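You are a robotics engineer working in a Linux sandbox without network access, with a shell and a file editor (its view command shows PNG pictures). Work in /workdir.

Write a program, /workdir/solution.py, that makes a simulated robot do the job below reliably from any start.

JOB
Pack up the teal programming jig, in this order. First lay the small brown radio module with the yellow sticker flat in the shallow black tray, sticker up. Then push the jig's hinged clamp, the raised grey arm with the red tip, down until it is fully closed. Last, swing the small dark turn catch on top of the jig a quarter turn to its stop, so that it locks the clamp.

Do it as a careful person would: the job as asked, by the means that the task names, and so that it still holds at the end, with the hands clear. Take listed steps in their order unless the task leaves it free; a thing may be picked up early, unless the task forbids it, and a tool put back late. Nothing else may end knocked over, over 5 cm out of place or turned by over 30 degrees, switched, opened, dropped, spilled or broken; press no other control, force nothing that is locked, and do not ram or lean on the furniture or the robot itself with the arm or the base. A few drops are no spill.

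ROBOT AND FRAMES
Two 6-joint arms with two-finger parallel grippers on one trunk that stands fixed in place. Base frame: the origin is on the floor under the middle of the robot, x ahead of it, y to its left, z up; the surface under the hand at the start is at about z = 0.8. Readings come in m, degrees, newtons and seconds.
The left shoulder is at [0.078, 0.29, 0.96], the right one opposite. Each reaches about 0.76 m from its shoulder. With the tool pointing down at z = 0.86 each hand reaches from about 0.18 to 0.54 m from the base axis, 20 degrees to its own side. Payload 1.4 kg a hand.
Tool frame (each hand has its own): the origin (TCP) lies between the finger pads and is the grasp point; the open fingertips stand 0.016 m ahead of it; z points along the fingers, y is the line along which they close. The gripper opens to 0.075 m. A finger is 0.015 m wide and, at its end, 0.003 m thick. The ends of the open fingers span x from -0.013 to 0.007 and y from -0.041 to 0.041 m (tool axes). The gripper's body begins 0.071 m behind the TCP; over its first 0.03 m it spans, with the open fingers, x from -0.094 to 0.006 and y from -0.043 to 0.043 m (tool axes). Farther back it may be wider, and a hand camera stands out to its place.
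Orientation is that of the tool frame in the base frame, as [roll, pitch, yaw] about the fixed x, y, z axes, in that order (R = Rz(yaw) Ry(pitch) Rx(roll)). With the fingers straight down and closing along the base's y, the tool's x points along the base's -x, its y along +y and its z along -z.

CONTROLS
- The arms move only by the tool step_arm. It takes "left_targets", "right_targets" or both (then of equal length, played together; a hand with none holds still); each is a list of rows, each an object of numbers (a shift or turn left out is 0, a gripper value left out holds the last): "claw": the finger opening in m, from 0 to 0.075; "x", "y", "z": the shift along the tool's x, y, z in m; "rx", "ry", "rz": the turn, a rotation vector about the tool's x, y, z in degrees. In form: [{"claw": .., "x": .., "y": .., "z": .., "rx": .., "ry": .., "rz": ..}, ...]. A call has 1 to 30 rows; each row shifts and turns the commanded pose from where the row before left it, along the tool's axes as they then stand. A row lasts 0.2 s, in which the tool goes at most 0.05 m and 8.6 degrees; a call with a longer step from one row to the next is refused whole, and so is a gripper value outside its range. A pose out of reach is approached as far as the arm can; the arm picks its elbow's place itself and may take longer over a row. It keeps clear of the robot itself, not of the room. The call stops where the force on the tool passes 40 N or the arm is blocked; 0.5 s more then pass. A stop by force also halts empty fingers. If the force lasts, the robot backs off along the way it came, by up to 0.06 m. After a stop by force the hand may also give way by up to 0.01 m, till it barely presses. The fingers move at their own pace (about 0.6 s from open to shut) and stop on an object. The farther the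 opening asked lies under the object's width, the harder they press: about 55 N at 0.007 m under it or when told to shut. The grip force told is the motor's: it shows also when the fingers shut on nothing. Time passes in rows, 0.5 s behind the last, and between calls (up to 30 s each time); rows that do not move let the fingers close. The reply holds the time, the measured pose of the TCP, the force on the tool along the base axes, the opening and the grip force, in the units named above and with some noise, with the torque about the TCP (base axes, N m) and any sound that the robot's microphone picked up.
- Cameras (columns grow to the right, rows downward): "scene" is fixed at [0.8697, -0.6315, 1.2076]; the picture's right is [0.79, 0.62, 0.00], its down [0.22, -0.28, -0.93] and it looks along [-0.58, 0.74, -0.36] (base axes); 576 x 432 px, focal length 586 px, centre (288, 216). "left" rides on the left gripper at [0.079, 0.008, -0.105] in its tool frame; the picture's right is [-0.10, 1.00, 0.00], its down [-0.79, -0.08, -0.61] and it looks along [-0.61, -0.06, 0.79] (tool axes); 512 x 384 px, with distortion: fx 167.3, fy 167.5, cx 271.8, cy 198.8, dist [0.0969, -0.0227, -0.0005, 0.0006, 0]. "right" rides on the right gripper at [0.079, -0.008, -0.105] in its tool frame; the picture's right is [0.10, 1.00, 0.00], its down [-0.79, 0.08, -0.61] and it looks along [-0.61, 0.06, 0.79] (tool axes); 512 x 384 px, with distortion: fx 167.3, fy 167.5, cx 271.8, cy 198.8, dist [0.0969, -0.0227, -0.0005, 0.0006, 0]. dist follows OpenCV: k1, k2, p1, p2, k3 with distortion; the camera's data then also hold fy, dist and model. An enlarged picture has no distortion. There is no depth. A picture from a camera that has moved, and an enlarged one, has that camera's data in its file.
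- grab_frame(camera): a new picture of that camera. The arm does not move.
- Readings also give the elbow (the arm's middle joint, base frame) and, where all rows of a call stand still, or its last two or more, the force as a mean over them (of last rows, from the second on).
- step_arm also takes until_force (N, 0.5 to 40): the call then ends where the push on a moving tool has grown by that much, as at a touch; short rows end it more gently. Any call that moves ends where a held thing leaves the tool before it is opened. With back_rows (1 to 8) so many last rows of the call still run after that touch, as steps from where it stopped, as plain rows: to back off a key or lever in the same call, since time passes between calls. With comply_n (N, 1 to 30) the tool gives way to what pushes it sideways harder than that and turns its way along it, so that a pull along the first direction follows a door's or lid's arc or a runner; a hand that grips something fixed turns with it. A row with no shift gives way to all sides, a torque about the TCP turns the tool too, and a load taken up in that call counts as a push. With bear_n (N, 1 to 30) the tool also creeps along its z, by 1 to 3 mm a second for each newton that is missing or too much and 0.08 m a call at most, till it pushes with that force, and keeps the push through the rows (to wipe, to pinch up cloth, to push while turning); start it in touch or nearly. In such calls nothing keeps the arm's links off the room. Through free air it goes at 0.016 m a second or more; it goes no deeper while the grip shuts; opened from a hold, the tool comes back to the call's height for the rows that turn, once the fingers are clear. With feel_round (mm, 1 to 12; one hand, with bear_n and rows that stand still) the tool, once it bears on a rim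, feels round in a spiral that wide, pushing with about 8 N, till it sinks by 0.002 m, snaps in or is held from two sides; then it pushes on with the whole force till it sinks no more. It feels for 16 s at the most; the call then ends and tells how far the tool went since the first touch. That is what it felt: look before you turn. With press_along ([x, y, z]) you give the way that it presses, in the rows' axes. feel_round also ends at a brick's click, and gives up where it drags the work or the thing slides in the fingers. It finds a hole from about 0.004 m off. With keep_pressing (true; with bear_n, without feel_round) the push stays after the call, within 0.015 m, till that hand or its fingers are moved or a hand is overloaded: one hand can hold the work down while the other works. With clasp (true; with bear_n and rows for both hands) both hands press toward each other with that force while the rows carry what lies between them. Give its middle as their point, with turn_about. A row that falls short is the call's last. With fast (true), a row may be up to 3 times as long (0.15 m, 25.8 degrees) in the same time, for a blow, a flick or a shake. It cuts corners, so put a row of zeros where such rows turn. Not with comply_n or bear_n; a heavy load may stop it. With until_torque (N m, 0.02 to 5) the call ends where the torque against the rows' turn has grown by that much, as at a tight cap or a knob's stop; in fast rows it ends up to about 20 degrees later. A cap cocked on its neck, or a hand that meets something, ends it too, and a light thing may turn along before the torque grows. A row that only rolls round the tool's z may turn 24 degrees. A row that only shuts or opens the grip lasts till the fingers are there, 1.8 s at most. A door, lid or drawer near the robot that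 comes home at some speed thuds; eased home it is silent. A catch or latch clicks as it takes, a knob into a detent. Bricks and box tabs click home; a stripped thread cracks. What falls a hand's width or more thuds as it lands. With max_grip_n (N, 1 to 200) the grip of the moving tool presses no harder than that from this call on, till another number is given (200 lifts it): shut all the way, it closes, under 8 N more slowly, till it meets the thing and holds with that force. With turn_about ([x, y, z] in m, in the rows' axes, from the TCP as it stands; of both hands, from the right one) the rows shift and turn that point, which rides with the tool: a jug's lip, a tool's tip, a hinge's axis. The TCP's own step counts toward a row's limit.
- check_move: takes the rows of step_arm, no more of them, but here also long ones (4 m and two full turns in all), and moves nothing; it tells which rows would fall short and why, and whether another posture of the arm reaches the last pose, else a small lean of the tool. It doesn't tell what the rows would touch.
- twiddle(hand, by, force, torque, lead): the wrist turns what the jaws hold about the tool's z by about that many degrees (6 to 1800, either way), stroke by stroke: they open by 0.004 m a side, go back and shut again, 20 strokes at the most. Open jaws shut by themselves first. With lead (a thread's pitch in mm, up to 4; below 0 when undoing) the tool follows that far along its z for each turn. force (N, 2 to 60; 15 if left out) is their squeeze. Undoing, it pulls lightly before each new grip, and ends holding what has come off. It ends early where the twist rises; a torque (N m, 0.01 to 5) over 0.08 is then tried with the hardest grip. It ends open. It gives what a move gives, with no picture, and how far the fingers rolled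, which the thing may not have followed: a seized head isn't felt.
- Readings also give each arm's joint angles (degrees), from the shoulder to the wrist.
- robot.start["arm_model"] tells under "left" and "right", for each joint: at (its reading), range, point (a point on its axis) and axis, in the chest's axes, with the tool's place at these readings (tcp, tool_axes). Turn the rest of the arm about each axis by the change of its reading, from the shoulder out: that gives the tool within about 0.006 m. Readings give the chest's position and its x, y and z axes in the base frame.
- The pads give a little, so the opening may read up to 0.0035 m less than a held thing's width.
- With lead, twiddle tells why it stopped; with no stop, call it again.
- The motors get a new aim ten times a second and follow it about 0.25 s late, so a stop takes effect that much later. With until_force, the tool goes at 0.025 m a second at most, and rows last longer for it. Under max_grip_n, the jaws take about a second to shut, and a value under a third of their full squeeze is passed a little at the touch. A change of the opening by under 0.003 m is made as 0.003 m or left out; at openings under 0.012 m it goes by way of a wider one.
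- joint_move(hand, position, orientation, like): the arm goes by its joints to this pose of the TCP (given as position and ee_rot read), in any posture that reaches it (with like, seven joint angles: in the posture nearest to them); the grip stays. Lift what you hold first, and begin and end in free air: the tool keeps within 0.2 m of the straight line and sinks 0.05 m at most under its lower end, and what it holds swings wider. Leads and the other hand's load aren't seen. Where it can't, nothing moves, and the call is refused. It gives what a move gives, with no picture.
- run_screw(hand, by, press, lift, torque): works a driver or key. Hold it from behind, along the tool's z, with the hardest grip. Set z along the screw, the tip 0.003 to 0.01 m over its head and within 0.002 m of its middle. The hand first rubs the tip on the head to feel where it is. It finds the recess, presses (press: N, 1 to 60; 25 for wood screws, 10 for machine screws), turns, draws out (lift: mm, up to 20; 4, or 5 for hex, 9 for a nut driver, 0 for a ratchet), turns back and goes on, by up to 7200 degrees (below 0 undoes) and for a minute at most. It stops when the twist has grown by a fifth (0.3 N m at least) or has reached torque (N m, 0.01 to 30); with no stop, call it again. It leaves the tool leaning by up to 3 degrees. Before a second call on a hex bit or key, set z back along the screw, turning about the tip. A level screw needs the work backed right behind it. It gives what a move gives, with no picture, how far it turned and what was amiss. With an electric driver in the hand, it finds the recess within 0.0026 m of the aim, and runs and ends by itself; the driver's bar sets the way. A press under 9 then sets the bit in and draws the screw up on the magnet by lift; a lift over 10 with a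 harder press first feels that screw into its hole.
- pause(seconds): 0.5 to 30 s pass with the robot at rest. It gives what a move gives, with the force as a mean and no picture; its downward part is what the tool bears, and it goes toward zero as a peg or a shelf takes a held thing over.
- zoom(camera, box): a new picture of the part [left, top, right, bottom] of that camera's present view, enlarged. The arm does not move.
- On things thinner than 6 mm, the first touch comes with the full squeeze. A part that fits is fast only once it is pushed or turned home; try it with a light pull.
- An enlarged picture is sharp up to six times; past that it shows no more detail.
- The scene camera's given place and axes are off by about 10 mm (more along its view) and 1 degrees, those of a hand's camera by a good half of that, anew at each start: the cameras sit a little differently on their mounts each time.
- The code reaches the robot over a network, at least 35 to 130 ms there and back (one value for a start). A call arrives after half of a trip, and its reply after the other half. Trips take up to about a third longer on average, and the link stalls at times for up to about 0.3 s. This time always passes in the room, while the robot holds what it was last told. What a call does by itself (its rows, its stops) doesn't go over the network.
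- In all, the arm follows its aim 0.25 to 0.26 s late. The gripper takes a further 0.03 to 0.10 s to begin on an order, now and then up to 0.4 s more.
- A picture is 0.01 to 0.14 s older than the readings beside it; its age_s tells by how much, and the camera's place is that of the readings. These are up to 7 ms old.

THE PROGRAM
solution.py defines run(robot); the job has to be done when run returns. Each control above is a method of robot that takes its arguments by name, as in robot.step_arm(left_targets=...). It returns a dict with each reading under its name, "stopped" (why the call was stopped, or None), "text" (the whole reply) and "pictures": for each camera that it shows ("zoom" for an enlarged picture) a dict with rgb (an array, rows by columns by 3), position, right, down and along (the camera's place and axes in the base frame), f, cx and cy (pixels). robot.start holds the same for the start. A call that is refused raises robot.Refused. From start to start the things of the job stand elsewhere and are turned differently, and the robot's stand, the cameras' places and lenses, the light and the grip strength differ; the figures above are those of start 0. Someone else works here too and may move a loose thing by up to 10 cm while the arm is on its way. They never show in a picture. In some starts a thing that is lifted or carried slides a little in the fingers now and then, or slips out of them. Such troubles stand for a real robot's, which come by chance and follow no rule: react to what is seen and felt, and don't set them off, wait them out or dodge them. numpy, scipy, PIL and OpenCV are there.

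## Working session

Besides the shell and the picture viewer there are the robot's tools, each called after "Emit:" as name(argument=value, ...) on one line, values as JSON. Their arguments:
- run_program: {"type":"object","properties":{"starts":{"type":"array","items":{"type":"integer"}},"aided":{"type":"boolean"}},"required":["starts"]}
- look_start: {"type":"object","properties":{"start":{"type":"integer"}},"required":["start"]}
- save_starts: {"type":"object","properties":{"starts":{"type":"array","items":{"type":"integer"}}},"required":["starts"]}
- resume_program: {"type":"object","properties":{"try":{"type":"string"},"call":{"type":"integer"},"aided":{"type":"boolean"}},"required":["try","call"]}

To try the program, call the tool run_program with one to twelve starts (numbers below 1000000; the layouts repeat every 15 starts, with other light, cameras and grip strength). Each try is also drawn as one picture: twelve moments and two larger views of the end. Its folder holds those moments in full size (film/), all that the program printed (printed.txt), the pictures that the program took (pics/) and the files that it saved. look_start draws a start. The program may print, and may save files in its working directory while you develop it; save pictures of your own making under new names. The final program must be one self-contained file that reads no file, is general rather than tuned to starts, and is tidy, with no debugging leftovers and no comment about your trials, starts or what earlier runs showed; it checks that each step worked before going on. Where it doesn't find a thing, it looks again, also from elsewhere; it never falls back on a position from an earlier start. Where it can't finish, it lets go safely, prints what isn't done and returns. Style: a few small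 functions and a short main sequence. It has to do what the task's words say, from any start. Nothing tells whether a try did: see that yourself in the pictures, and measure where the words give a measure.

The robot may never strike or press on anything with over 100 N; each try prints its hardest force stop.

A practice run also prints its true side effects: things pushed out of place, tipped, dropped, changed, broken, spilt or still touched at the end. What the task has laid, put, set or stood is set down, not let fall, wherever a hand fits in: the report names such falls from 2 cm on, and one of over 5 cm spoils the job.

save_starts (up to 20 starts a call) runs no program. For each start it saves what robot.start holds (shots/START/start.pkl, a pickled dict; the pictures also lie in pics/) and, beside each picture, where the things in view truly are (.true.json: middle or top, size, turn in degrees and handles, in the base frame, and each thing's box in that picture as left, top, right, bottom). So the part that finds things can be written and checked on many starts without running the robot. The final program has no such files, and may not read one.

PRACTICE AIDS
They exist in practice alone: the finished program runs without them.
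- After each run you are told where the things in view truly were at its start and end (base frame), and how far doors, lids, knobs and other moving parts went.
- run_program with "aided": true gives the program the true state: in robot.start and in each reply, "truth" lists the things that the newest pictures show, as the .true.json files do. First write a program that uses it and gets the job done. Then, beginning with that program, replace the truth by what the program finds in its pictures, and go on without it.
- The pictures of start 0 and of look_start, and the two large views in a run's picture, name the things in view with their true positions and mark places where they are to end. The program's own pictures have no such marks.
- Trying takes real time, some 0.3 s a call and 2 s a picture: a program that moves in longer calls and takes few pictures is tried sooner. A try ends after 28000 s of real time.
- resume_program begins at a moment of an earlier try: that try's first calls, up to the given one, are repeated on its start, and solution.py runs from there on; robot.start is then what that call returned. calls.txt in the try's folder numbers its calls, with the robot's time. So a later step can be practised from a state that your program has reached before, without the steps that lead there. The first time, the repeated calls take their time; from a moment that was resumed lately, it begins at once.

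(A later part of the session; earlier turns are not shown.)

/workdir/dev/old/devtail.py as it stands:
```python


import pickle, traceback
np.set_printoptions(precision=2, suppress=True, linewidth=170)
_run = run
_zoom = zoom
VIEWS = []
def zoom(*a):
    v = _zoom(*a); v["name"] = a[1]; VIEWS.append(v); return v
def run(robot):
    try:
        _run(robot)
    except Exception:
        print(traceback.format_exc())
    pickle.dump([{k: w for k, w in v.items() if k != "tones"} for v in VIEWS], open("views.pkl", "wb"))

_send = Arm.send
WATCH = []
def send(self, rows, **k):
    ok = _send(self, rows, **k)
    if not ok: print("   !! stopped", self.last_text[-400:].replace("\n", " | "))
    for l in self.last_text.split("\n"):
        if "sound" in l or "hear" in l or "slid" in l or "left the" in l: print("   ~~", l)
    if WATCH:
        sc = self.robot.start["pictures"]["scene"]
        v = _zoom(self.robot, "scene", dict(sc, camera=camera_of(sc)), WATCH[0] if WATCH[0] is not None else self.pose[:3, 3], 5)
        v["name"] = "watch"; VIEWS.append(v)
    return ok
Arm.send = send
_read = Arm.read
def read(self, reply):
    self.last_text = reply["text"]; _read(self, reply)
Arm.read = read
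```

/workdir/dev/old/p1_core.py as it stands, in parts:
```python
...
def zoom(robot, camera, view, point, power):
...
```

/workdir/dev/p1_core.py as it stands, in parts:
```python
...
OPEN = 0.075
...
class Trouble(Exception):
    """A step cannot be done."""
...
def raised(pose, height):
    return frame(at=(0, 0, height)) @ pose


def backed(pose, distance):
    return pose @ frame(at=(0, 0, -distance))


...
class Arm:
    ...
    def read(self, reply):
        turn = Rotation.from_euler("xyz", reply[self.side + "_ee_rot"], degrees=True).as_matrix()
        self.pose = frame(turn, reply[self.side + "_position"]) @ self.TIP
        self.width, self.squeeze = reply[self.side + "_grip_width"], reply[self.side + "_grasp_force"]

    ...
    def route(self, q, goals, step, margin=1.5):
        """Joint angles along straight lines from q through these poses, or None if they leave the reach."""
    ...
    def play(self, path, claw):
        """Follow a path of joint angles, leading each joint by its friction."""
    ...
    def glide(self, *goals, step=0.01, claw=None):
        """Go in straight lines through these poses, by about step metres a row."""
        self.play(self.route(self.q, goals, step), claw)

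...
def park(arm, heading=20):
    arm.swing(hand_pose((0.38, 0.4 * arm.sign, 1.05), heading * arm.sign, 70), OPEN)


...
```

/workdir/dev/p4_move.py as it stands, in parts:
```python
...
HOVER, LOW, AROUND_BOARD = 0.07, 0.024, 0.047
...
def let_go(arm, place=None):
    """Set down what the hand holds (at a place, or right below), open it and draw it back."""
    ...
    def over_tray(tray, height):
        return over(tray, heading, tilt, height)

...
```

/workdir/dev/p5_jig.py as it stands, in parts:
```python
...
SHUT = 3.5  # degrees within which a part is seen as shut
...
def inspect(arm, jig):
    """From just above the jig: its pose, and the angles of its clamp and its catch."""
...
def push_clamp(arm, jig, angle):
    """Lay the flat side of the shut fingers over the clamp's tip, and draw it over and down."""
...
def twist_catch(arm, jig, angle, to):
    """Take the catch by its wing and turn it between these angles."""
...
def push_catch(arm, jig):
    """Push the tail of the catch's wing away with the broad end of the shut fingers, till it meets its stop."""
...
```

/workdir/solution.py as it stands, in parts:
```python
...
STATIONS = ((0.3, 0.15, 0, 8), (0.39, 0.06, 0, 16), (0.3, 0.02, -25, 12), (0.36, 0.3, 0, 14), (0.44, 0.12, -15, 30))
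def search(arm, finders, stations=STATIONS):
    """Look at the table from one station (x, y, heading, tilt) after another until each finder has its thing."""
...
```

```bash
cd /workdir/dev; cat mk.sh; cat p1_core.py
```

```text
#!/bin/sh
cd /workdir/dev
if [ "$1" = final ]; then cat p1_core.py p2_find.py p3_mod.py p4_move.py p5_jig.py p6_main.py | grep -v '#DEV' > ../solution.py
else cat p1_core.py p2_find.py p3_mod.py p4_move.py p5_jig.py ${1:-p6_main.py} devtail.py > ../solution.py; fi
"""Pack up the programming jig: module into the tray, clamp down, catch turned."""
import itertools
from contextlib import suppress

import cv2
import numpy as np
from scipy.ndimage import gaussian_filter1d, map_coordinates, minimum_filter
from scipy.optimize import least_squares
from scipy.spatial.transform import Rotation

MM = 0.001
TABLE_Z = 0.8
OPEN = 0.075
inv = np.linalg.inv


class Trouble(Exception):
    """A step cannot be done."""


# ---------------------------------------------------------------- geometry

def frame(turn=(0, 0, 0), at=(0, 0, 0)):
    """Pose from a rotation vector in degrees (or a matrix) and a position."""
    pose = np.eye(4)
    pose[:3, :3] = turn if np.ndim(turn) == 2 else cv2.Rodrigues(np.radians(np.array(turn, float)))[0]
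    pose[:3, 3] = at
    return pose


def apply(pose, points):
    return np.asarray(points) @ pose[:3, :3].T + pose[:3, 3]


def turn_of(pose):
    return Rotation.from_matrix(pose[:3, :3]).as_rotvec(degrees=True)


def yaw_of(pose):
    return np.degrees(np.arctan2(pose[1, 0], pose[0, 0]))


def gap(a, b):
    return np.linalg.norm(a[:3, 3] - b[:3, 3])


def hand_pose(at, heading=0, tilt=0):
    """Fingertips at a point, pointing down, then leaned forward and swung to a heading."""
    return frame((0, 0, heading), at) @ frame((0, 180 - tilt, 0))


def raised(pose, height):
    return frame(at=(0, 0, height)) @ pose


def backed(pose, distance):
    return pose @ frame(at=(0, 0, -distance))


# ---------------------------------------------------------------- arm

class Arm:
    """One arm. Its poses are those of the point midway between the fingertips."""

    JOINTS = [0, 1, 3, 4, 5, 6]
    PLAY = np.array([0.2, 0.8, 0.35, 0.14, 0.2, 0.22])  # degrees by which friction holds a joint back
    TIP = frame(at=(0, 0, 0.016))
    FINGER = MM * np.array([[-8, -1, 2], [8, -1, 2], [8, 4, 2], [8, -1, -80], [8, 32, -80], [-75, -1, -80], [-75, 32, -80]])

    def __init__(self, robot, side):
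        self.robot, self.side = robot, side
        self.sign = 1 if side == "left" else -1
        model, chest = robot.start["arm_model"][side], np.array(robot.start["chest position"])
        self.zero, self.range, points, axes = (
            np.array(model[key])[self.JOINTS] for key in ("at", "range", "point", "axis"))
        self.range[2, 0] = 20  # keeps the elbow from stretching straight
        self.points, self.axes = points + chest, axes / np.linalg.norm(axes, axis=1)[:, None]
        home = frame(np.array(model["tool_axes"]).T, model["tcp"] + chest) @ self.TIP
        self.home = frame(turn_of(home), home[:3, 3])
        self.read(robot.start)
        self.lens = robot.start["pictures"][side]
        self.eye, self.mount = inv(self.pose) @ camera_of(self.lens), np.eye(4)
        self.command, self.q, self.slack, self.bias = self.pose, self.zero, np.zeros(6), np.zeros(6)

    def read(self, reply):
        turn = Rotation.from_euler("xyz", reply[self.side + "_ee_rot"], degrees=True).as_matrix()
        self.pose = frame(turn, reply[self.side + "_position"]) @ self.TIP
        self.width, self.squeeze = reply[self.side + "_grip_width"], reply[self.side + "_grasp_force"]

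    def forward(self, q):
        """Fingertip pose and Jacobian at these joint angles."""
        link, axes, points = np.eye(4), [], []
        for axis, point, angle in zip(self.axes, self.points, q - self.zero):
            axes.append(link[:3, :3] @ axis)
            points.append(apply(link, point))
            step = frame(axis * angle)
            step[:3, 3] = point - step[:3, :3] @ point
            link = link @ step
        pose = link @ self.home
        return pose, np.vstack([np.radians(np.cross(axes, pose[:3, 3] - points)).T / MM, np.transpose(axes)])

    def solve(self, goal, q, margin=1.5):
        """Joint angles near q for a pose, or None if it is out of reach."""
        for _ in range(25):
            pose, jacobian = self.forward(q)
            error = np.r_[(goal[:3, 3] - pose[:3, 3]) / MM, turn_of(goal @ inv(pose))]
            if np.abs(error).max() < 0.02:
                return q
            step = np.linalg.lstsq(jacobian, error, rcond=1e-3)[0]
            q = np.clip(q + step / max(1, np.abs(step).max() / 30), *(self.range + [margin, -margin]).T)
        return None

    def route(self, q, goals, step, margin=1.5):
        """Joint angles along straight lines from q through these poses, or None if they leave the reach."""
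        path, start = [], self.forward(q)[0]
        for goal in goals:
            turn, shift = turn_of(goal @ inv(start)), goal[:3, 3] - start[:3, 3]
            count = int(max(np.linalg.norm(shift) / step, np.linalg.norm(turn) / 5)) + 1
            for part in np.linspace(0, 1, count + 1)[1:]:
                pose = frame(frame(turn * part)[:3, :3] @ start[:3, :3], start[:3, 3] + shift * part)
                before, q = q, self.solve(pose, q, margin)
                if q is None or np.abs(q - before).max() > 40:
                    return None
                path.append(q)
            start = goal
        return path

    def reaches(self, first, *goals, margin=6):
        """Whether the first pose and the lines on from it can be reached, with some degrees to spare."""
        q = self.solve(first, self.zero, margin)
        return q is not None and self.route(q, goals, 0.05, margin) is not None

    def play(self, path, claw):
        """Follow a path of joint angles, leading each joint by its friction."""
        if path is None:
            raise Trouble("a place is out of reach")
        for first in range(0, len(path), 30):
            rows = []
            for q in path[first:first + 30]:
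                self.slack = np.clip(self.slack + 8 * (q - self.q), -self.PLAY, self.PLAY)
                self.q, command = q, self.forward(q + self.slack + self.bias)[0]
                step = self.TIP @ inv(self.command) @ command @ inv(self.TIP)
                rows.append(dict(zip(("x", "y", "z", "rx", "ry", "rz"), np.r_[step[:3, 3], turn_of(step)].tolist())))
                self.command = command
            if claw is not None:
                rows[0]["claw"] = claw
            self.send(rows)

    def send(self, rows, **options):
        reply = self.robot.step_arm(**{self.side + "_targets": rows}, **options)
        self.read(reply)
        if reply["stopped"] or "out of reach" in reply["text"]:
            self.q = np.array(reply[self.side + "_joint angles"])[self.JOINTS]
            self.command, self.slack, self.bias = self.pose, np.zeros(6), np.zeros(6)
            raise Trouble(f"the {self.side} arm was stopped ({reply['stopped'] or 'out of reach'})")

    def swing(self, goal, claw=None):
        """Go through free air to a pose, all joints together."""
        q = self.solve(goal, self.zero)
        if q is None:
            raise Trouble("a place is out of reach")
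        self.bias = np.zeros(6)
        count = int(np.abs(q - self.q).sum() / 6 + gap(goal, self.pose) / 0.06) + 1
        self.play(np.linspace(self.q, q, count + 1)[1:], claw)

    def glide(self, *goals, step=0.01, claw=None):
        """Go in straight lines through these poses, by about step metres a row."""
        self.play(self.route(self.q, goals, step), claw)

    def anchor(self):
        """In free air: count the next moves from where the arm has really got to."""
        q = self.solve(self.pose, self.q, -5)
        if q is not None:
            self.bias, self.q = np.clip(self.bias + self.q - q, -1.5, 1.5), q

    def grip(self, width, force=200):
        self.send([{"claw": width}], max_grip_n=force)

    def look(self, point, power):
        """Enlarged hand picture around a point, with the camera's corrected place and the fingers' corners."""
        size = np.array(self.lens["rgb"].shape[1::-1])
        half = size / 2 / power
        middle = np.clip(project(dict(self.lens, camera=self.pose @ self.mount @ self.eye), point), half, size - half)
        box = np.r_[middle - half, middle + half].round().astype(int).tolist()
        picture = self.robot.zoom(camera=self.side, box=box)["pictures"]["zoom"]
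        self.pose = camera_of(picture) @ inv(self.eye)
        fingers = [apply(self.pose, (self.FINGER + (0, self.width / 2, 0)) * (1, side, 1)) for side in (1, -1)]
        return dict(picture, camera=self.pose @ self.mount @ self.eye, fingers=fingers)


# ---------------------------------------------------------------- pictures

def camera_of(picture):
    axes = np.array([picture["right"], picture["down"], picture["along"]]).T
    return frame(Rotation.from_matrix(axes).as_matrix(), picture["position"])


def project(view, points):
    local = apply(inv(view["camera"]), points)
    return local[..., :2] / np.maximum(local[..., 2:], 0.01) * view["f"] + [view["cx"] - 0.5, view["cy"] - 0.5]


def rays(view, pixels):
    flat = (np.asarray(pixels) - [view["cx"] - 0.5, view["cy"] - 0.5]) / view["f"]
    ahead = np.concatenate([flat, np.ones_like(flat[..., :1])], -1) @ view["camera"][:3, :3].T
    return ahead / np.linalg.norm(ahead, axis=-1, keepdims=True)


def tones(rgb):
    """Maps in which things of one colour stand out."""
    r, g, b = cv2.GaussianBlur(rgb.astype(np.float32), (0, 0), 0.7).transpose(2, 0, 1)
    grey = (r + g + b) / 3
    return dict(blue=b - r, green=g - (r + b) / 2, red=r - g, yellow=(r + g) / 2 - b, teal=(g + b) / 2 - r,
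                light=grey, dark=-50 * np.log(grey + 10))


def block(tone, middle, size, rounding=0, pose=np.eye(4)):
    """A part of a model: a rounded box (given in mm) that stands out in one tone."""
    corners = np.array(list(itertools.product((-0.5, 0.5), repeat=3))) * (np.array(size) - 2 * rounding)
    return dict(tone=tone, points=apply(pose, (corners + middle) * MM), rounding=rounding * MM)


def outline(view, pose, part):
    """Points along a part's outline as seen, with outward normals and its rounding in pixels."""
    corners = part["points"]
    pixels = project(view, apply(pose, corners))
    order = part.get("order")
    if order is None:
        order = cv2.convexHull(pixels.astype(np.float32), returnPoints=False)[:, 0]
        order = np.r_[order, order[0]]
    points, normals = [np.zeros((0, 3))], [np.zeros((0, 2))]
    for a, b in zip(order, order[1:]):
        du, dv = pixels[b] - pixels[a]
        length = np.hypot(du, dv)
        if 3 < length < 2000:
            along = np.linspace(0.12, 0.88, max(int(length / 5), 2))[:, None]
            points.append(corners[a] + along * (corners[b] - corners[a]))
            normals.append(np.tile([dv / length, -du / length], (len(along), 1)))
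    points = np.vstack(points)
    depth = apply(inv(view["camera"]) @ pose, points)[:, 2]
    return points, np.vstack(normals), part["rounding"] * view["f"] / depth


def drops(image, pixels, normals, reach):
    """Where along each normal the image falls most steeply, and how steeply."""
    offsets = np.arange(-reach - 2, reach + 2.01, 0.25)
    probes = pixels[:, None] + offsets[None, :, None] * normals[:, None]
    profile = map_coordinates(image, [probes[..., 1], probes[..., 0]], order=1, cval=np.nan)
    slope = np.nan_to_num(-4 * gaussian_filter1d(profile, 2.5, axis=1, order=1))[:, 8:-8]
    best = slope.argmax(1)
    return offsets[best + 8], slope.max(1) * (best > 0) * (best < slope.shape[1] - 1)


def match_edges(view, pose, parts, reach):
    """Model points, their normals and the places (along these) of the edges found near them."""
    if "tones" not in view:
        view["tones"] = tones(view["rgb"])
    found, sought = [], 0
    for part in parts:
        points, normals, rounding = outline(view, pose, part)
        pixels = project(view, apply(pose, points))
        offset, slope = drops(view["tones"][part["tone"]], pixels + rounding[:, None] * normals, normals, reach)
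        clear = slope > max(1.5, 0.25 * np.percentile(np.r_[slope, 0], 80))
        found.append((points[clear], normals[clear], ((pixels * normals).sum(1) + offset)[clear]))
        sought += len(points)
    return *(np.concatenate(column) for column in zip(*found)), max(sought, 1)


def fit(view, pose, parts, reaches=(12, 8, 5, 3, 2), stiff=(0.1, 0.1, 0.1, 0.02, 0.02, 0.02)):
    """Lay a model on the picture's edges. Gives its pose and the share of its outline that was met."""
    change, share = np.zeros(6), 0

    def moved(x):
        return pose @ frame(x[:3], x[3:] * MM)

    for reach in reaches:
        points, normals, places, sought = match_edges(view, moved(change), parts, reach)
        if len(points) < 8:
            return pose, 0

        def misses(x):
            return (project(view, apply(moved(x), points)) * normals).sum(1) - places

        for _ in range(3):
            weight = 1 / np.hypot(1, misses(change) / max(reach / 4, 0.5))
            change = least_squares(lambda x: np.r_[misses(x) * weight, x * stiff], change, method="lm").x
        share = (np.abs(misses(change)) < 1.2).sum() / sought
    return moved(change), share


# ---------------------------------------------------------------- the hand camera's place

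FINGER_EDGE = np.array([[-26.4, 0, -28], [-5.9, 0, 0], [6.5, 0, 0], [6.5, 2.9, 0], [6.5, 6.8, -24], [6.5, 14.8, -44]]) * MM


def park(arm, heading=20):
    arm.swing(hand_pose((0.38, 0.4 * arm.sign, 1.05), heading * arm.sign, 70), OPEN)


def calibrate(arm):
    """Find where the hand camera truly sits, from the outline of the open fingers. Tells whether it could."""
    finger = FINGER_EDGE + (0, OPEN / 2, 0)
    parts = [dict(tone="dark", points=finger, rounding=0, order=range(6)),
             dict(tone="dark", points=finger * (1, -1, 1), rounding=0, order=range(5, -1, -1))]
    for heading in (20, -10, 45, -30):
        park(arm, heading)
        view = arm.look(apply(arm.pose, (0, 0, -0.012)), 3)
        seen, share = max((fit(view, arm.pose @ frame(at=shift), parts, (30, 20, 12, 8, 5, 3, 3), (5, 5, 5, 0.05, 0.05, 0.05))
                           for shift in itertools.product((-0.008, 0, 0.008), repeat=3)), key=lambda f: f[1])
        if share > 0.55:
            arm.mount = inv(seen) @ arm.pose
            return True
    return False
```

```bash
cd /workdir/dev; cat p2_find.py p3_mod.py
```

```text
# ---------------------------------------------------------------- finding things

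def top_view(view, height, middle, half, pitch):
    """The picture, without the fingers, laid out on a level plane, and the place of each of its pixels."""
    rgb = view["rgb"].copy()
    for finger in view["fingers"]:
        cv2.fillConvexPoly(rgb, cv2.convexHull(project(view, finger).astype(np.int32)), 0)
    xs, ys = (m + np.arange(-half, half, pitch) for m in middle)
    places = np.stack(np.meshgrid(xs, ys, [height], indexing="ij"), -1)[:, :, 0]
    return cv2.remap(rgb, project(view, places).astype(np.float32), None, cv2.INTER_LINEAR), places


def on_level(view, pixels, height):
    """Where the lines of sight through these pixels meet a level plane."""
    eye, ahead = view["camera"][:3, 3], rays(view, pixels)
    return eye + ahead * (height - eye[2]) / np.minimum(ahead[..., 2:], -0.01)


def patches(view, mask, height, least, most):
    """Middles of the mask's patches that, lying at this height, cover least to most square mm."""
    found = []
    for contour in cv2.findContours(mask.astype(np.uint8), cv2.RETR_EXTERNAL, cv2.CHAIN_APPROX_SIMPLE)[0]:
        corners = (contour + [[-0.5, -0.5], [-0.5, 0.5], [0.5, -0.5], [0.5, 0.5]]).reshape(-1, 2)
        shape = cv2.moments(cv2.convexHull((on_level(view, corners, height)[:, :2] / MM).astype(np.float32)))
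        if least < shape["m00"] < most:
            found.append(np.array([shape["m10"] / shape["m00"] * MM, shape["m01"] / shape["m00"] * MM, height]))
    return found


def channels(view):
    return cv2.GaussianBlur(view["rgb"].astype(np.float32), (0, 0), 0.6).transpose(2, 0, 1)


def contrast(view, pose, parts):
    """How sharply the picture changes, on average, across a model's outline."""
    if "tones" not in view:
        view["tones"] = tones(view["rgb"])
    steps = []
    for part in parts:
        points, normals, rounding = outline(view, pose, part)
        pixels = project(view, apply(pose, points)) + rounding[:, None] * normals
        inside, outside = (map_coordinates(view["tones"][part["tone"]], (pixels + side * normals).T[::-1], order=1)
                           for side in (-1.5, 1.5))
        steps.append(np.tanh((inside - outside) / 30))
    return np.r_[np.concatenate(steps), 0].mean()


def shrunk(view, point, pitch):
    """The picture reduced so that a pixel covers at least pitch metres around a point."""
    factor = np.clip(apply(inv(view["camera"]), point)[2] / view["f"] / pitch, 0.1, 1)
    rgb = cv2.resize(view["rgb"], None, fx=factor, fy=factor, interpolation=cv2.INTER_AREA)
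    return dict(rgb=rgb, camera=view["camera"], **{key: view[key] * factor for key in ("f", "cx", "cy")})


def best_match(view, guesses, near, parts, least):
    """The best fit of a thing on the table from these rough poses and its last one; None if none is convincing."""
    best, level, eye_z = None, (1, 1, 0.1, 0.02, 0.02, 0.02), view["camera"][2, 3]
    for guess, reaches in itertools.product(guesses + ([] if near is None else [near]), ((3, 2), (12, 8, 5, 3, 2))):
        pose = fit(shrunk(view, guess[:3, 3], 0.001), guess, parts, reaches, level)[0]
        pose, share = fit(view, pose, parts, (3, 2), level)
        score = share * contrast(view, pose, parts[:1])
        if score > least and pose[2, 2] > 0.94 and abs(pose[2, 3] - TABLE_Z) < 0.01 + 0.17 * (eye_z - TABLE_Z):
            best, least = pose, score
    return best


STATIONS = ((0.3, 0.15, 0, 8), (0.39, 0.06, 0, 16), (0.3, 0.02, -25, 12), (0.36, 0.3, 0, 14), (0.44, 0.12, -15, 30))


def search(arm, finders, stations=STATIONS):
    """Look at the table from one station (x, y, heading, tilt) after another until each finder has its thing."""
    found = [None] * len(finders)
    for x, y, heading, tilt in stations:
        arm.swing(hand_pose((x, y * arm.sign, TABLE_Z + 0.2), heading * arm.sign, tilt), OPEN)
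        view = arm.look(apply(arm.pose, (0.05, 0, 0.2)), 1.4)
        found = [find(view) if pose is None else pose for find, pose in zip(finders, found)]
        if all(pose is not None for pose in found):
            return [frame((0, 0, yaw_of(pose)), (*pose[:2, 3], TABLE_Z)) for pose in found]
    raise Trouble("a thing of the job is not to be seen")


def sight(arm, find, thing, power):
    """The thing's pose, from a look at where it was or else from a wider one."""
    for zoom in (power, 1.1):
        seen = find(arm.look(thing[:3, 3], zoom), thing)
        if seen is not None:
            return seen
    raise Trouble("a thing is no longer where it was")


# ---------------------------------------------------------------- the module and the tray
# Their frames: on the table under their middles, x along their length (the module's toward its sticker).

BOARD, TRAY = np.array([66, 31]), np.array([146.5, 96.5])
STICKER = np.array([25.5, 3.5, 5])
MODULE = [block("yellow", STICKER, (13.6, 21.4, 0)), block("light", (0, 0, 4.2), (*BOARD, 1.6)),
          block("yellow", (0, 0, 4.2), (*BOARD, 1.6)), block("light", (-21.3, 3, 6), (13, 10.5, 0))]
RIM = [block("dark", (0, 0, 4), (*TRAY, 8))]
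REACH = 0.7


def find_module(view, near=None):
    """The pose of the board with the yellow sticker, or None."""
    r, g, b = channels(view)
    yellow = (g - b > 0.75 * (r - b)) & (r - b > 0.75 * (g - b)) & (g - b > 0.3 * g) & (g > 110)
    eye, guesses = view["camera"][:3, 3], []
    for spot in patches(view, yellow, TABLE_Z + STICKER[2] * MM, 120, 800):
        def placed(yaw, scale):
            return frame((0, 0, yaw), eye + (spot - eye) * scale) @ frame(at=-STICKER * MM)

        if spot[0] < REACH:
            small = shrunk(view, spot, 0.0015)
            yaw, _ = max(itertools.product(range(0, 360, 5), (0.85, 1, 1.15)),
                         key=lambda guess: contrast(small, placed(*guess), MODULE))
            guesses += [placed(yaw, scale) for scale in np.arange(0.75, 1.26, 0.05)]
    return best_match(view, guesses, near, MODULE, 0.42)


def find_tray(view, near=None):
    """The pose of the tray, or None. From above it is a grey rectangle, a little bluer than the table."""
    pitch, eye, found = 0.003, view["camera"][:3, 3], []
    top, places = top_view(view, TABLE_Z + 0.004, (0.42, -0.14), 0.42, pitch)
    r, g, b = np.log(cv2.GaussianBlur(top.astype(np.float32), (0, 0), 0.8) + 10).transpose(2, 0, 1)
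    table = (minimum_filter(top.max(2), 3) > 0) & (abs(places[..., 0] - 0.42) < 0.24) & (places[..., 1] < 0.2)
    warm, tint = (tone - np.median(np.r_[tone[table], 0]) for tone in (r - g, b - (r + g) / 2))
    tint[~minimum_filter(table & (abs(warm) < 0.08) & (tint > -0.12), 3)] = np.nan
    for yaw in range(0, 180, 3):
        warp = cv2.getRotationMatrix2D((len(top) / 2, len(top) / 2), -yaw, 1)
        turned = cv2.warpAffine(tint, warp, tint.shape, borderValue=np.nan)
        steps = [np.nan_to_num(np.roll(turned, 2, axis) - np.roll(turned, -2, axis)) / 0.07 for axis in (0, 1)]
        ends, sides = cv2.blur(steps[0].clip(-1, 1), (29, 3)), cv2.blur(steps[1].clip(-1, 1), (3, 43))
        for scale in np.arange(0.8, 1.25, 0.04):
            length, width = (TRAY * MM / pitch * scale / 2).round().astype(int)
            score = sum(way * (np.roll(ends, -way * length, 0) + np.roll(sides, -way * width, 1)) for way in (-1, 1))
            _, best, _, at = cv2.minMaxLoc(score)
            column, row = cv2.invertAffineTransform(warp) @ (*at, 1)
            spot = places[0, 0] + (row * pitch, column * pitch, 0)
            found.append((best, scale, frame((0, 0, yaw), eye + (spot - eye) / scale - (0, 0, 0.004))))
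    found.sort(key=lambda f: f[0])
    guesses = {scale: pose for best, scale, pose in found if best > max(1, 0.85 * found[-1][0])}
    return best_match(view, list(guesses.values()), near, RIM, 0.18 if near is None else 0.3)
```

```bash
cd /workdir/dev; cat p4_move.py p5_jig.py p6_main.py devtail.py
```

```text
# ---------------------------------------------------------------- step 1: the module into the tray

HOVER, LOW, AROUND_BOARD = 0.07, 0.024, 0.047


def over(thing, heading, tilt, height):
    """Hand pose with the fingertips' lowest corner this high over a thing's middle."""
    return hand_pose(thing[:3, 3] + (0, 0, height + 0.0065 * np.sin(np.radians(tilt))), heading, tilt)


def plan_carry(arms, module, tray):
    """An arm and tilt, the turn of the hand against the module, and its heading over the tray."""
    for tilt, arm, flip in itertools.product(range(10, 41, 5), arms, (0, 180)):
        start = yaw_of(module) + flip
        take = [over(module, start, tilt, height) for height in (HOVER, -0.01, LOW)]
        if arm.reaches(*take):
            for end in sorted(start + np.arange(-120, 121, 15),
                              key=lambda end: abs(end - start) / 2 + abs((end - yaw_of(tray) + 90) % 180 - 90)):
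                lay = [over(tray, end, tilt, height) for height in (LOW, -0.01, HOVER)]
                if arm.reaches(*lay) and arm.reaches(take[-1], lay[0]):
                    return arm, tilt, flip, end
    raise Trouble("no arm reaches both the module and the tray")


def close_in(arm, find, thing, power, pose_over, high):
    """Come down close over a thing, looking anew at each stage; follow it at height high if it has moved."""
    height = high
    for _ in range(6):
        arm.glide(pose_over(thing, height), step=0.015)
        seen = sight(arm, find, thing, power)
        arm.anchor()
        shift, thing = gap(seen, thing), seen
        if height == LOW and shift < 0.01:
            return thing
        if height < high and shift > 0.04:
            arm.glide(raised(arm.pose, high - height))
        height = high if shift > 0.04 else LOW
    raise Trouble("a thing does not keep its place")


def touch_down(arm, pose):
    """Lower the hand toward this pose and on, until what is under it stops it."""
    arm.glide(raised(pose, 0.004), step=0.005)
    for depth in range(0, 25, 4):
        before = arm.pose[2, 3]
        arm.glide(raised(pose, -depth * MM))
        if before - arm.pose[2, 3] < 0.0015:
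            return


def holds_module(arm):
    return abs(arm.width / MM - BOARD[1]) < 5 and arm.squeeze > 5


def let_go(arm, place=None):
    """Set down what the hand holds (at a place, or right below), open it and draw it back."""
    if holds_module(arm):
        touch_down(arm, raised(arm.pose, -LOW) if place is None else place)
        arm.glide(arm.pose)
    arm.grip(min(arm.width + 0.014, OPEN))
    arm.glide(backed(arm.pose, 0.015), raised(backed(arm.pose, 0.03), 0.04))


def lies_in(module, tray):
    """Whether all of the module is inside the tray's rim."""
    corners = np.array([[-1, -1, 0], [-1, 1, 0], [1, -1, 0], [1, 1, 0]]) * np.r_[BOARD, 0] / 2
    inside = apply(inv(tray) @ module, corners * MM)[:, :2] / MM
    return (np.abs(inside) < TRAY / 2 - 3).all()


def pack_module(left, right):
    """One go at laying the module in the tray. Tells whether it is seen to lie there."""
    park(left)
    module, tray = search(right, [find_module, find_tray])
    if lies_in(module, tray):
        return True
    arm, tilt, flip, heading = plan_carry((right, left), module, tray)
    log("   plan", arm.side, tilt, flip, heading)  #DEV
    if arm is left:
        park(right)

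    def over_module(module, height):
        return over(module, yaw_of(module) + flip, tilt, height)

    def over_tray(tray, height):
        return over(tray, heading, tilt, height)

    arm.swing(over_module(module, HOVER), AROUND_BOARD)
    module = close_in(arm, find_module, module, 2.2, over_module, HOVER)
    touch_down(arm, over_module(module, 0))
    arm.grip(0, force=25)
    if not holds_module(arm):
        raise Trouble("the module was missed")
    arm.glide(over_module(module, LOW), step=0.005)
    arm.anchor()
    try:
        tray = close_in(arm, find_tray, raised(tray, module[2, 3] - TABLE_Z), 1.3, over_tray, LOW)
    except Trouble:
        if holds_module(arm):
            arm.glide(over_module(module, LOW))
        raise
    let_go(arm, over_tray(tray, 0.002))
    return lies_in(sight(arm, find_module, tray, 2), sight(arm, find_tray, tray, 1.5))


# ---------------------------------------------------------------- the jig
# Its frame: on the table under its middle, x from the display toward the clamp's hinge, z up.
# The angles of its clamp and its catch are in degrees, 0 when shut.

DISPLAY, KEY = np.array([-36, 28, 28.5]), np.array([-36, -48, 30])
JIG = [block("blue", DISPLAY, (16, 72, 0)), block("green", KEY, (16, 24, 4), 1),
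       block("light", (-55, -40, 18.5), (0, 28, 10)), block("teal", (0, 0, 15), (110, 150, 26), 2)]
RED_TIP = np.array([-59.4, 0, 9])
CLAMP = [block("red", RED_TIP, (12, 22, 14), 2)]
WING = [block("dark", (0, 0, 0), (22, 4, 12), 1)]
SHUT = 3.5  # degrees within which a part is seen as shut


def clamp_pose(angle):
    return frame((0, angle, 0), np.array([42, 34, 42]) * MM)


def catch_pose(angle):
    """The middle of the catch's wing, with x along the catch's arm."""
    return frame((0, 0, angle - 90), np.array([-4, 62, 57]) * MM)


def find_jig(view, near=None):
    """The pose of the teal box that has a blue display with a green key beside it, or None."""
    r, g, b = channels(view)
    height, eye = TABLE_Z + DISPLAY[2] * MM, view["camera"][:3, 3]
    displays = patches(view, (b > 1.45 * g) & (b > 1.7 * r) & (b > 50), height, 500, 3500)
    keys = patches(view, (g > 1.15 * r) & (g > 1.2 * b) & (g > 90), height, 150, 1800)
    guesses = [] if near is None else [near]
    for display, key in itertools.product(displays, keys):
        scale = np.linalg.norm(DISPLAY - KEY) * MM / np.linalg.norm(display - key)
        if 0.65 < scale < 1.5:
            yaw = np.degrees(np.arctan2(key[0] - display[0], display[1] - key[1]))
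            guesses.append(frame((0, 0, yaw), eye + (display - eye) * scale) @ frame(at=-DISPLAY * MM))
    pose, share = max((fit(view, guess, JIG) for guess in guesses), key=lambda f: f[1], default=(None, 0))
    log("      share", round(share, 2), len(guesses))  #DEV
    return pose if share > 0.45 else None


def easiest(arm, jig, path_at, start):
    """A path in the jig's frame, at the smallest tilt of the hand, from start on, that is within easy reach."""
    for path in map(path_at, range(start, 82, 3)):
        if arm.reaches(*(jig @ path), margin=8):
    raise Trouble("the jig is out of reach")


def line_up(arm, jig, pose, claw):
    """Go to a pose in the jig's frame and look at the jig from there, until the two agree."""
    for _ in range(4):
        arm.glide(jig @ pose, step=0.02, claw=claw)
        seen = sight(arm, find_jig, jig, 1.6)
        arm.anchor()
        shift, jig = gap(seen @ pose, jig @ pose), seen
        if shift < 0.008:
            return jig
    raise Trouble("the jig does not keep its place")


def inspect(arm, jig):
    """From just above the jig: its pose, and the angles of its clamp and its catch."""
    above, = easiest(arm, jig, lambda tilt: [hand_pose((-0.045, 0.045, 0.1), -10, tilt)], 35)
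    jig = line_up(arm, jig, above, OPEN)
    view = arm.look(apply(jig, (0.01, 0.045, 0.068)), 3)
    clamp = max(range(-4, 106), key=lambda angle: contrast(view, jig @ clamp_pose(angle), CLAMP))
    wing, share = max((fit(view, jig @ catch_pose(angle), WING, (6, 4, 3, 2), (9, 9, 0.02, 0.5, 0.5, 0.5))
                       for angle in range(0, 91, 15)), key=lambda f: f[1] * contrast(view, f[0], WING))
    catch = yaw_of(inv(jig @ catch_pose(0)) @ wing)
    view["jig"] = jig  #DEV
    log("   inspect", clamp, round(catch, 1), round(contrast(view, jig @ clamp_pose(clamp), CLAMP), 2), round(share, 2))  #DEV
    return jig, clamp if clamp < 92 else 105, catch if catch < 78 else 90


# ---------------------------------------------------------------- step 2: the clamp down

def push_clamp(arm, jig, angle):
    """Lay the flat side of the shut fingers over the clamp's tip, and draw it over and down."""
    def path_at(tilt):
        def touch(at, lift):
            edge = apply(clamp_pose(at), (RED_TIP + (-6, 0, 7)) * MM) + (0, 0, lift)
            return hand_pose(edge, -15, np.interp(at, (0, angle), (max(tilt - 20, 42), tilt))) @ frame(at=(-0.0065, 0, 0.009))

        return [backed(touch(angle, 0.015), 0.03), touch(angle, 0.012),
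                *(touch(at, -0.01) for at in np.linspace(angle, 0, 8)), touch(0, 0.03)]

    path = jig @ easiest(arm, jig, path_at, 42)
    arm.grip(0)
    arm.glide(*path[:2], step=0.02)
    arm.anchor()
    arm.glide(*path[2:-1], step=0.005)
    arm.glide(path[-1])


def close_clamp(left, right):
    """One go at closing the clamp. Tells whether it is seen to be shut."""
    park(right)
    jig, clamp, _ = inspect(left, *search(left, [find_jig], STATIONS[::-1]))
    if clamp > SHUT:
        push_clamp(left, jig, clamp)
        jig, clamp, _ = inspect(left, jig)
    return clamp <= SHUT


# ---------------------------------------------------------------- step 3: the catch to its stop

def twist_catch(arm, jig, angle, to):
    """Take the catch by its wing and turn it between these angles."""
    def path_at(tilt):
        return [catch_pose(at) @ hand_pose((0.003, 0, 0.002), 0, tilt) for at in np.linspace(angle, to, 9)]

    path = easiest(arm, jig, path_at, 45)
    jig = line_up(arm, jig, backed(path[0], 0.035), 0.024)
    arm.glide(jig @ path[0])
    arm.grip(0, force=12)
    if arm.width > 0.002:
        arm.glide(*jig @ path[1:])
    let_go(arm)


def push_catch(arm, jig):
    """Push the tail of the catch's wing away with the broad end of the shut fingers, till it meets its stop."""
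    def path_at(tilt):
        return [hand_pose(catch_pose(0)[:3, 3] + np.array([ahead - 4, 10, up - 1]) * MM, -8, tilt) @ frame((0, 0, 90))
                for ahead, up in ((-25, 45), (-20, 0), (7, 0), (-15, 0), (-35, 45))]

    path = easiest(arm, jig, path_at, 45)
    path = line_up(arm, jig, path[0], OPEN) @ path
    arm.grip(0)
    arm.glide(path[1])
    arm.anchor()
    arm.glide(path[2], step=0.003)
    arm.glide(*path[3:])


def lock_catch(left, right):
    """One go at turning the catch. Tells whether it is seen to stand at its stop over the shut clamp."""
    park(right)
    jig, clamp, catch = inspect(left, *search(left, [find_jig], STATIONS[::-1]))
    if clamp <= SHUT and catch > 50:
        twist_catch(left, jig, catch, 30)
        jig, clamp, catch = inspect(left, jig)
    if clamp <= SHUT and catch <= 50:
        push_catch(left, jig)
        jig, clamp, catch = inspect(left, jig)
    return max(clamp, catch) <= SHUT


# ---------------------------------------------------------------- the job

def ready_cameras(*arms):
    return all([calibrate(arm) for arm in arms])


def achieve(step, arms):
    """Have up to four goes at a step, letting go after each that was cut short. Tells whether one worked."""
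    for _ in range(4):
        try:
            if step(*arms):
                return True
        except (Trouble, arms[0].robot.Refused) as trouble:
            print(f"{step.__name__}: {trouble}")
            for arm in arms:
                if arm.pose[2, 3] < TABLE_Z + 0.15:
                    with suppress(Trouble, arm.robot.Refused):
                        let_go(arm)
    return False


def run(robot):
    arms = Arm(robot, "left"), Arm(robot, "right")
    steps = [(ready_cameras, "checking the hand cameras"), (pack_module, "laying the module in the tray"),
             (close_clamp, "closing the clamp"), (lock_catch, "turning the catch")]
    while steps and achieve(steps[0][0], arms):
        steps.pop(0)
    for arm in arms:
        with suppress(Trouble, robot.Refused):
            park(arm)
    print("Not done: " + ", ".join(name for _, name in steps) if steps else "The jig is packed up.")


import pickle, traceback
np.set_printoptions(precision=1, suppress=True, linewidth=170)
_run, _look, _send, _read = run, Arm.look, Arm.send, Arm.read
VIEWS, WATCH, LOG = [], [], open("log.txt", "w")
def log(*a): print(*a, file=LOG, flush=True)
def look(self, *a):
    v = _look(self, *a); v["hand"] = self.pose; v["name"] = self.side; VIEWS.append(v); return v
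def show(p):
    return "None" if p is None else f"{p[:3,3]/MM} tilt {turn_of(frame((0,0,-yaw_of(p)))@p)[:2]} yaw {yaw_of(p):.0f}"
def run(robot):
    try:
        _run(robot)
    except Exception:
        print(traceback.format_exc())
    pickle.dump([{k: w for k, w in v.items() if k != "tones"} for v in VIEWS], open("views.pkl", "wb"))
def read(self, reply):
    self.reply = reply; _read(self, reply)
def send(self, rows, **k):
    who = [f.name for f in traceback.extract_stack()[-5:-1] if f.name not in ("play", "glide", "swing", "_run", "run")]
    want = self.forward(self.q)[0]
    try:
        _send(self, rows, **k)
    except Trouble as e:
        log("   !!", e, self.reply["text"][-300:].replace("\n", " | ")); raise
    finally:
        r = self.reply
        log(f" {r['t']:.0f}s {self.side[0]} {'/'.join(who[-2:])} n{len(rows)} at {self.pose[:3,3]/MM} err {(self.pose-want)[:3,3]/MM} F {np.array(r[self.side+'_wrist_force'])} w {self.width/MM:.1f}",
            *[l for l in r["text"].split("\n") if "sound" in l or "hear" in l or "slid" in l or "left the" in l])
        if WATCH and self.pose[2, 3] < 0.89:
            sc = self.robot.start["pictures"]["scene"]
            c = project(dict(sc, camera=camera_of(sc)), self.pose[:3, 3]).clip((48, 36), (528, 396))
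            v = self.robot.zoom(camera="scene", box=np.r_[c - (48, 36), c + (48, 36)].round().astype(int).tolist())["pictures"]["zoom"]
            v["name"] = "watch"; VIEWS.append(v); log("      watch", len(VIEWS) - 1)
Arm.look, Arm.send, Arm.read = look, send, read
def wrap(name):
    f = globals()[name]
    def g(view, *a):
        p = f(view, *a); view[name] = p; log(f"   {name} #{len(VIEWS)-1}", show(p)); return p
    globals()[name] = g
for _n in ("find_module", "find_tray", "find_jig"):
    wrap(_n)
_init = Trouble.__init__
def _noted(self, *a):
    _init(self, *a); log("   TROUBLE", *a)
Trouble.__init__ = _noted
```

```bash
cd /workdir/dev; cp -r /workdir/dev /workdir/dev_bak_0150 2>/dev/null; python - <<'EOF'
import re
def sub(fn, a, b):
    s = open(fn).read(); assert s.count(a) == 1, (fn, a, s.count(a)); open(fn, "w").write(s.replace(a, b))
sub("p1_core.py", '''        """Follow a path of joint angles, leading each joint by its friction."""
        if path is None:
            raise Trouble("a place is out of reach")
''', '''        """Follow a path of joint angles, by 3 degrees a row at most, leading each joint by its friction."""
        if path is None:
            raise Trouble("a place is out of reach")
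        path = np.vstack([np.linspace(a, b, int(np.abs(b - a).max() / 3) + 2)[1:] for a, b in zip([self.q, *path], path)])
''')
sub("p1_core.py", '''        picture = self.robot.zoom(camera=self.side, box=box)["pictures"]["zoom"]
''', '''        self.robot.pause(seconds=0.5)
        picture = self.robot.zoom(camera=self.side, box=box)["pictures"]["zoom"]
''')
sub("p4_move.py", '''    arm.glide(backed(arm.pose, 0.015), raised(backed(arm.pose, 0.03), 0.04))
''', '''    ways = (arm.route(arm.q, [away(arm.pose, far)], 0.01) for far in (0.06, 0.03) for away in (backed, raised))
    arm.play(next(filter(None, ways), None), None)
''')
sub("p4_move.py", '''    let_go(arm, over_tray(tray, 0.002))
''', '''    let_go(arm, over_tray(tray, 0.002))
    arm.glide(over_tray(tray, HOVER), claw=OPEN)
''')
s = open("p5_jig.py").read()
s = s[:s.index("def close_clamp")].rstrip() + "\n\n\n" + s[s.index("# ---------------------------------------------------------------- step 3"):s.index("def lock_catch")]
s += '''def lock_jig(left, right):
    """One go at closing the clamp and then turning the catch, with a look at both after every stroke."""
    park(right)
    jig, = search(left, [find_jig], STATIONS[::-1])
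    for _ in range(7):
        jig, clamp, catch = inspect(left, jig)
        if clamp > SHUT:
            push_clamp(left, jig, clamp)
        elif catch > 50:
            twist_catch(left, jig, catch, 30)
        elif catch > SHUT:
            push_catch(left, jig)
        else:
            return True
    raise Trouble(f"the clamp was last seen {clamp} degrees from shut, the catch {catch:.0f} from its stop")
'''
open("p5_jig.py", "w").write(s)
sub("p6_main.py", '''(close_clamp, "closing the clamp"), (lock_catch, "turning the catch")]''', '''(lock_jig, "locking the clamp shut")]''')
EOF
./mk.sh; python -c "import ast;ast.parse(open('/workdir/solution.py').read())"; tail -40 p5_jig.py
```

```text
    path = easiest(arm, jig, path_at, 45)
    jig = line_up(arm, jig, backed(path[0], 0.035), 0.024)
    arm.glide(jig @ path[0])
    arm.grip(0, force=12)
    if arm.width > 0.002:
        arm.glide(*jig @ path[1:])
    let_go(arm)


def push_catch(arm, jig):
    """Push the tail of the catch's wing away with the broad end of the shut fingers, till it meets its stop."""
    def path_at(tilt):
        return [hand_pose(catch_pose(0)[:3, 3] + np.array([ahead - 4, 10, up - 1]) * MM, -8, tilt) @ frame((0, 0, 90))
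                for ahead, up in ((-25, 45), (-20, 0), (7, 0), (-15, 0), (-35, 45))]

    path = easiest(arm, jig, path_at, 45)
    path = line_up(arm, jig, path[0], OPEN) @ path
    arm.grip(0)
    arm.glide(path[1])
    arm.anchor()
    arm.glide(path[2], step=0.003)
    arm.glide(*path[3:])


def lock_jig(left, right):
    """One go at closing the clamp and then turning the catch, with a look at both after every stroke."""
    park(right)
    jig, = search(left, [find_jig], STATIONS[::-1])
    for _ in range(7):
        jig, clamp, catch = inspect(left, jig)
        if clamp > SHUT:
            push_clamp(left, jig, clamp)
        elif catch > 50:
            twist_catch(left, jig, catch, 30)
        elif catch > SHUT:
            push_catch(left, jig)
        else:
            return True
    raise Trouble(f"the clamp was last seen {clamp} degrees from shut, the catch {catch:.0f} from its stop")
```

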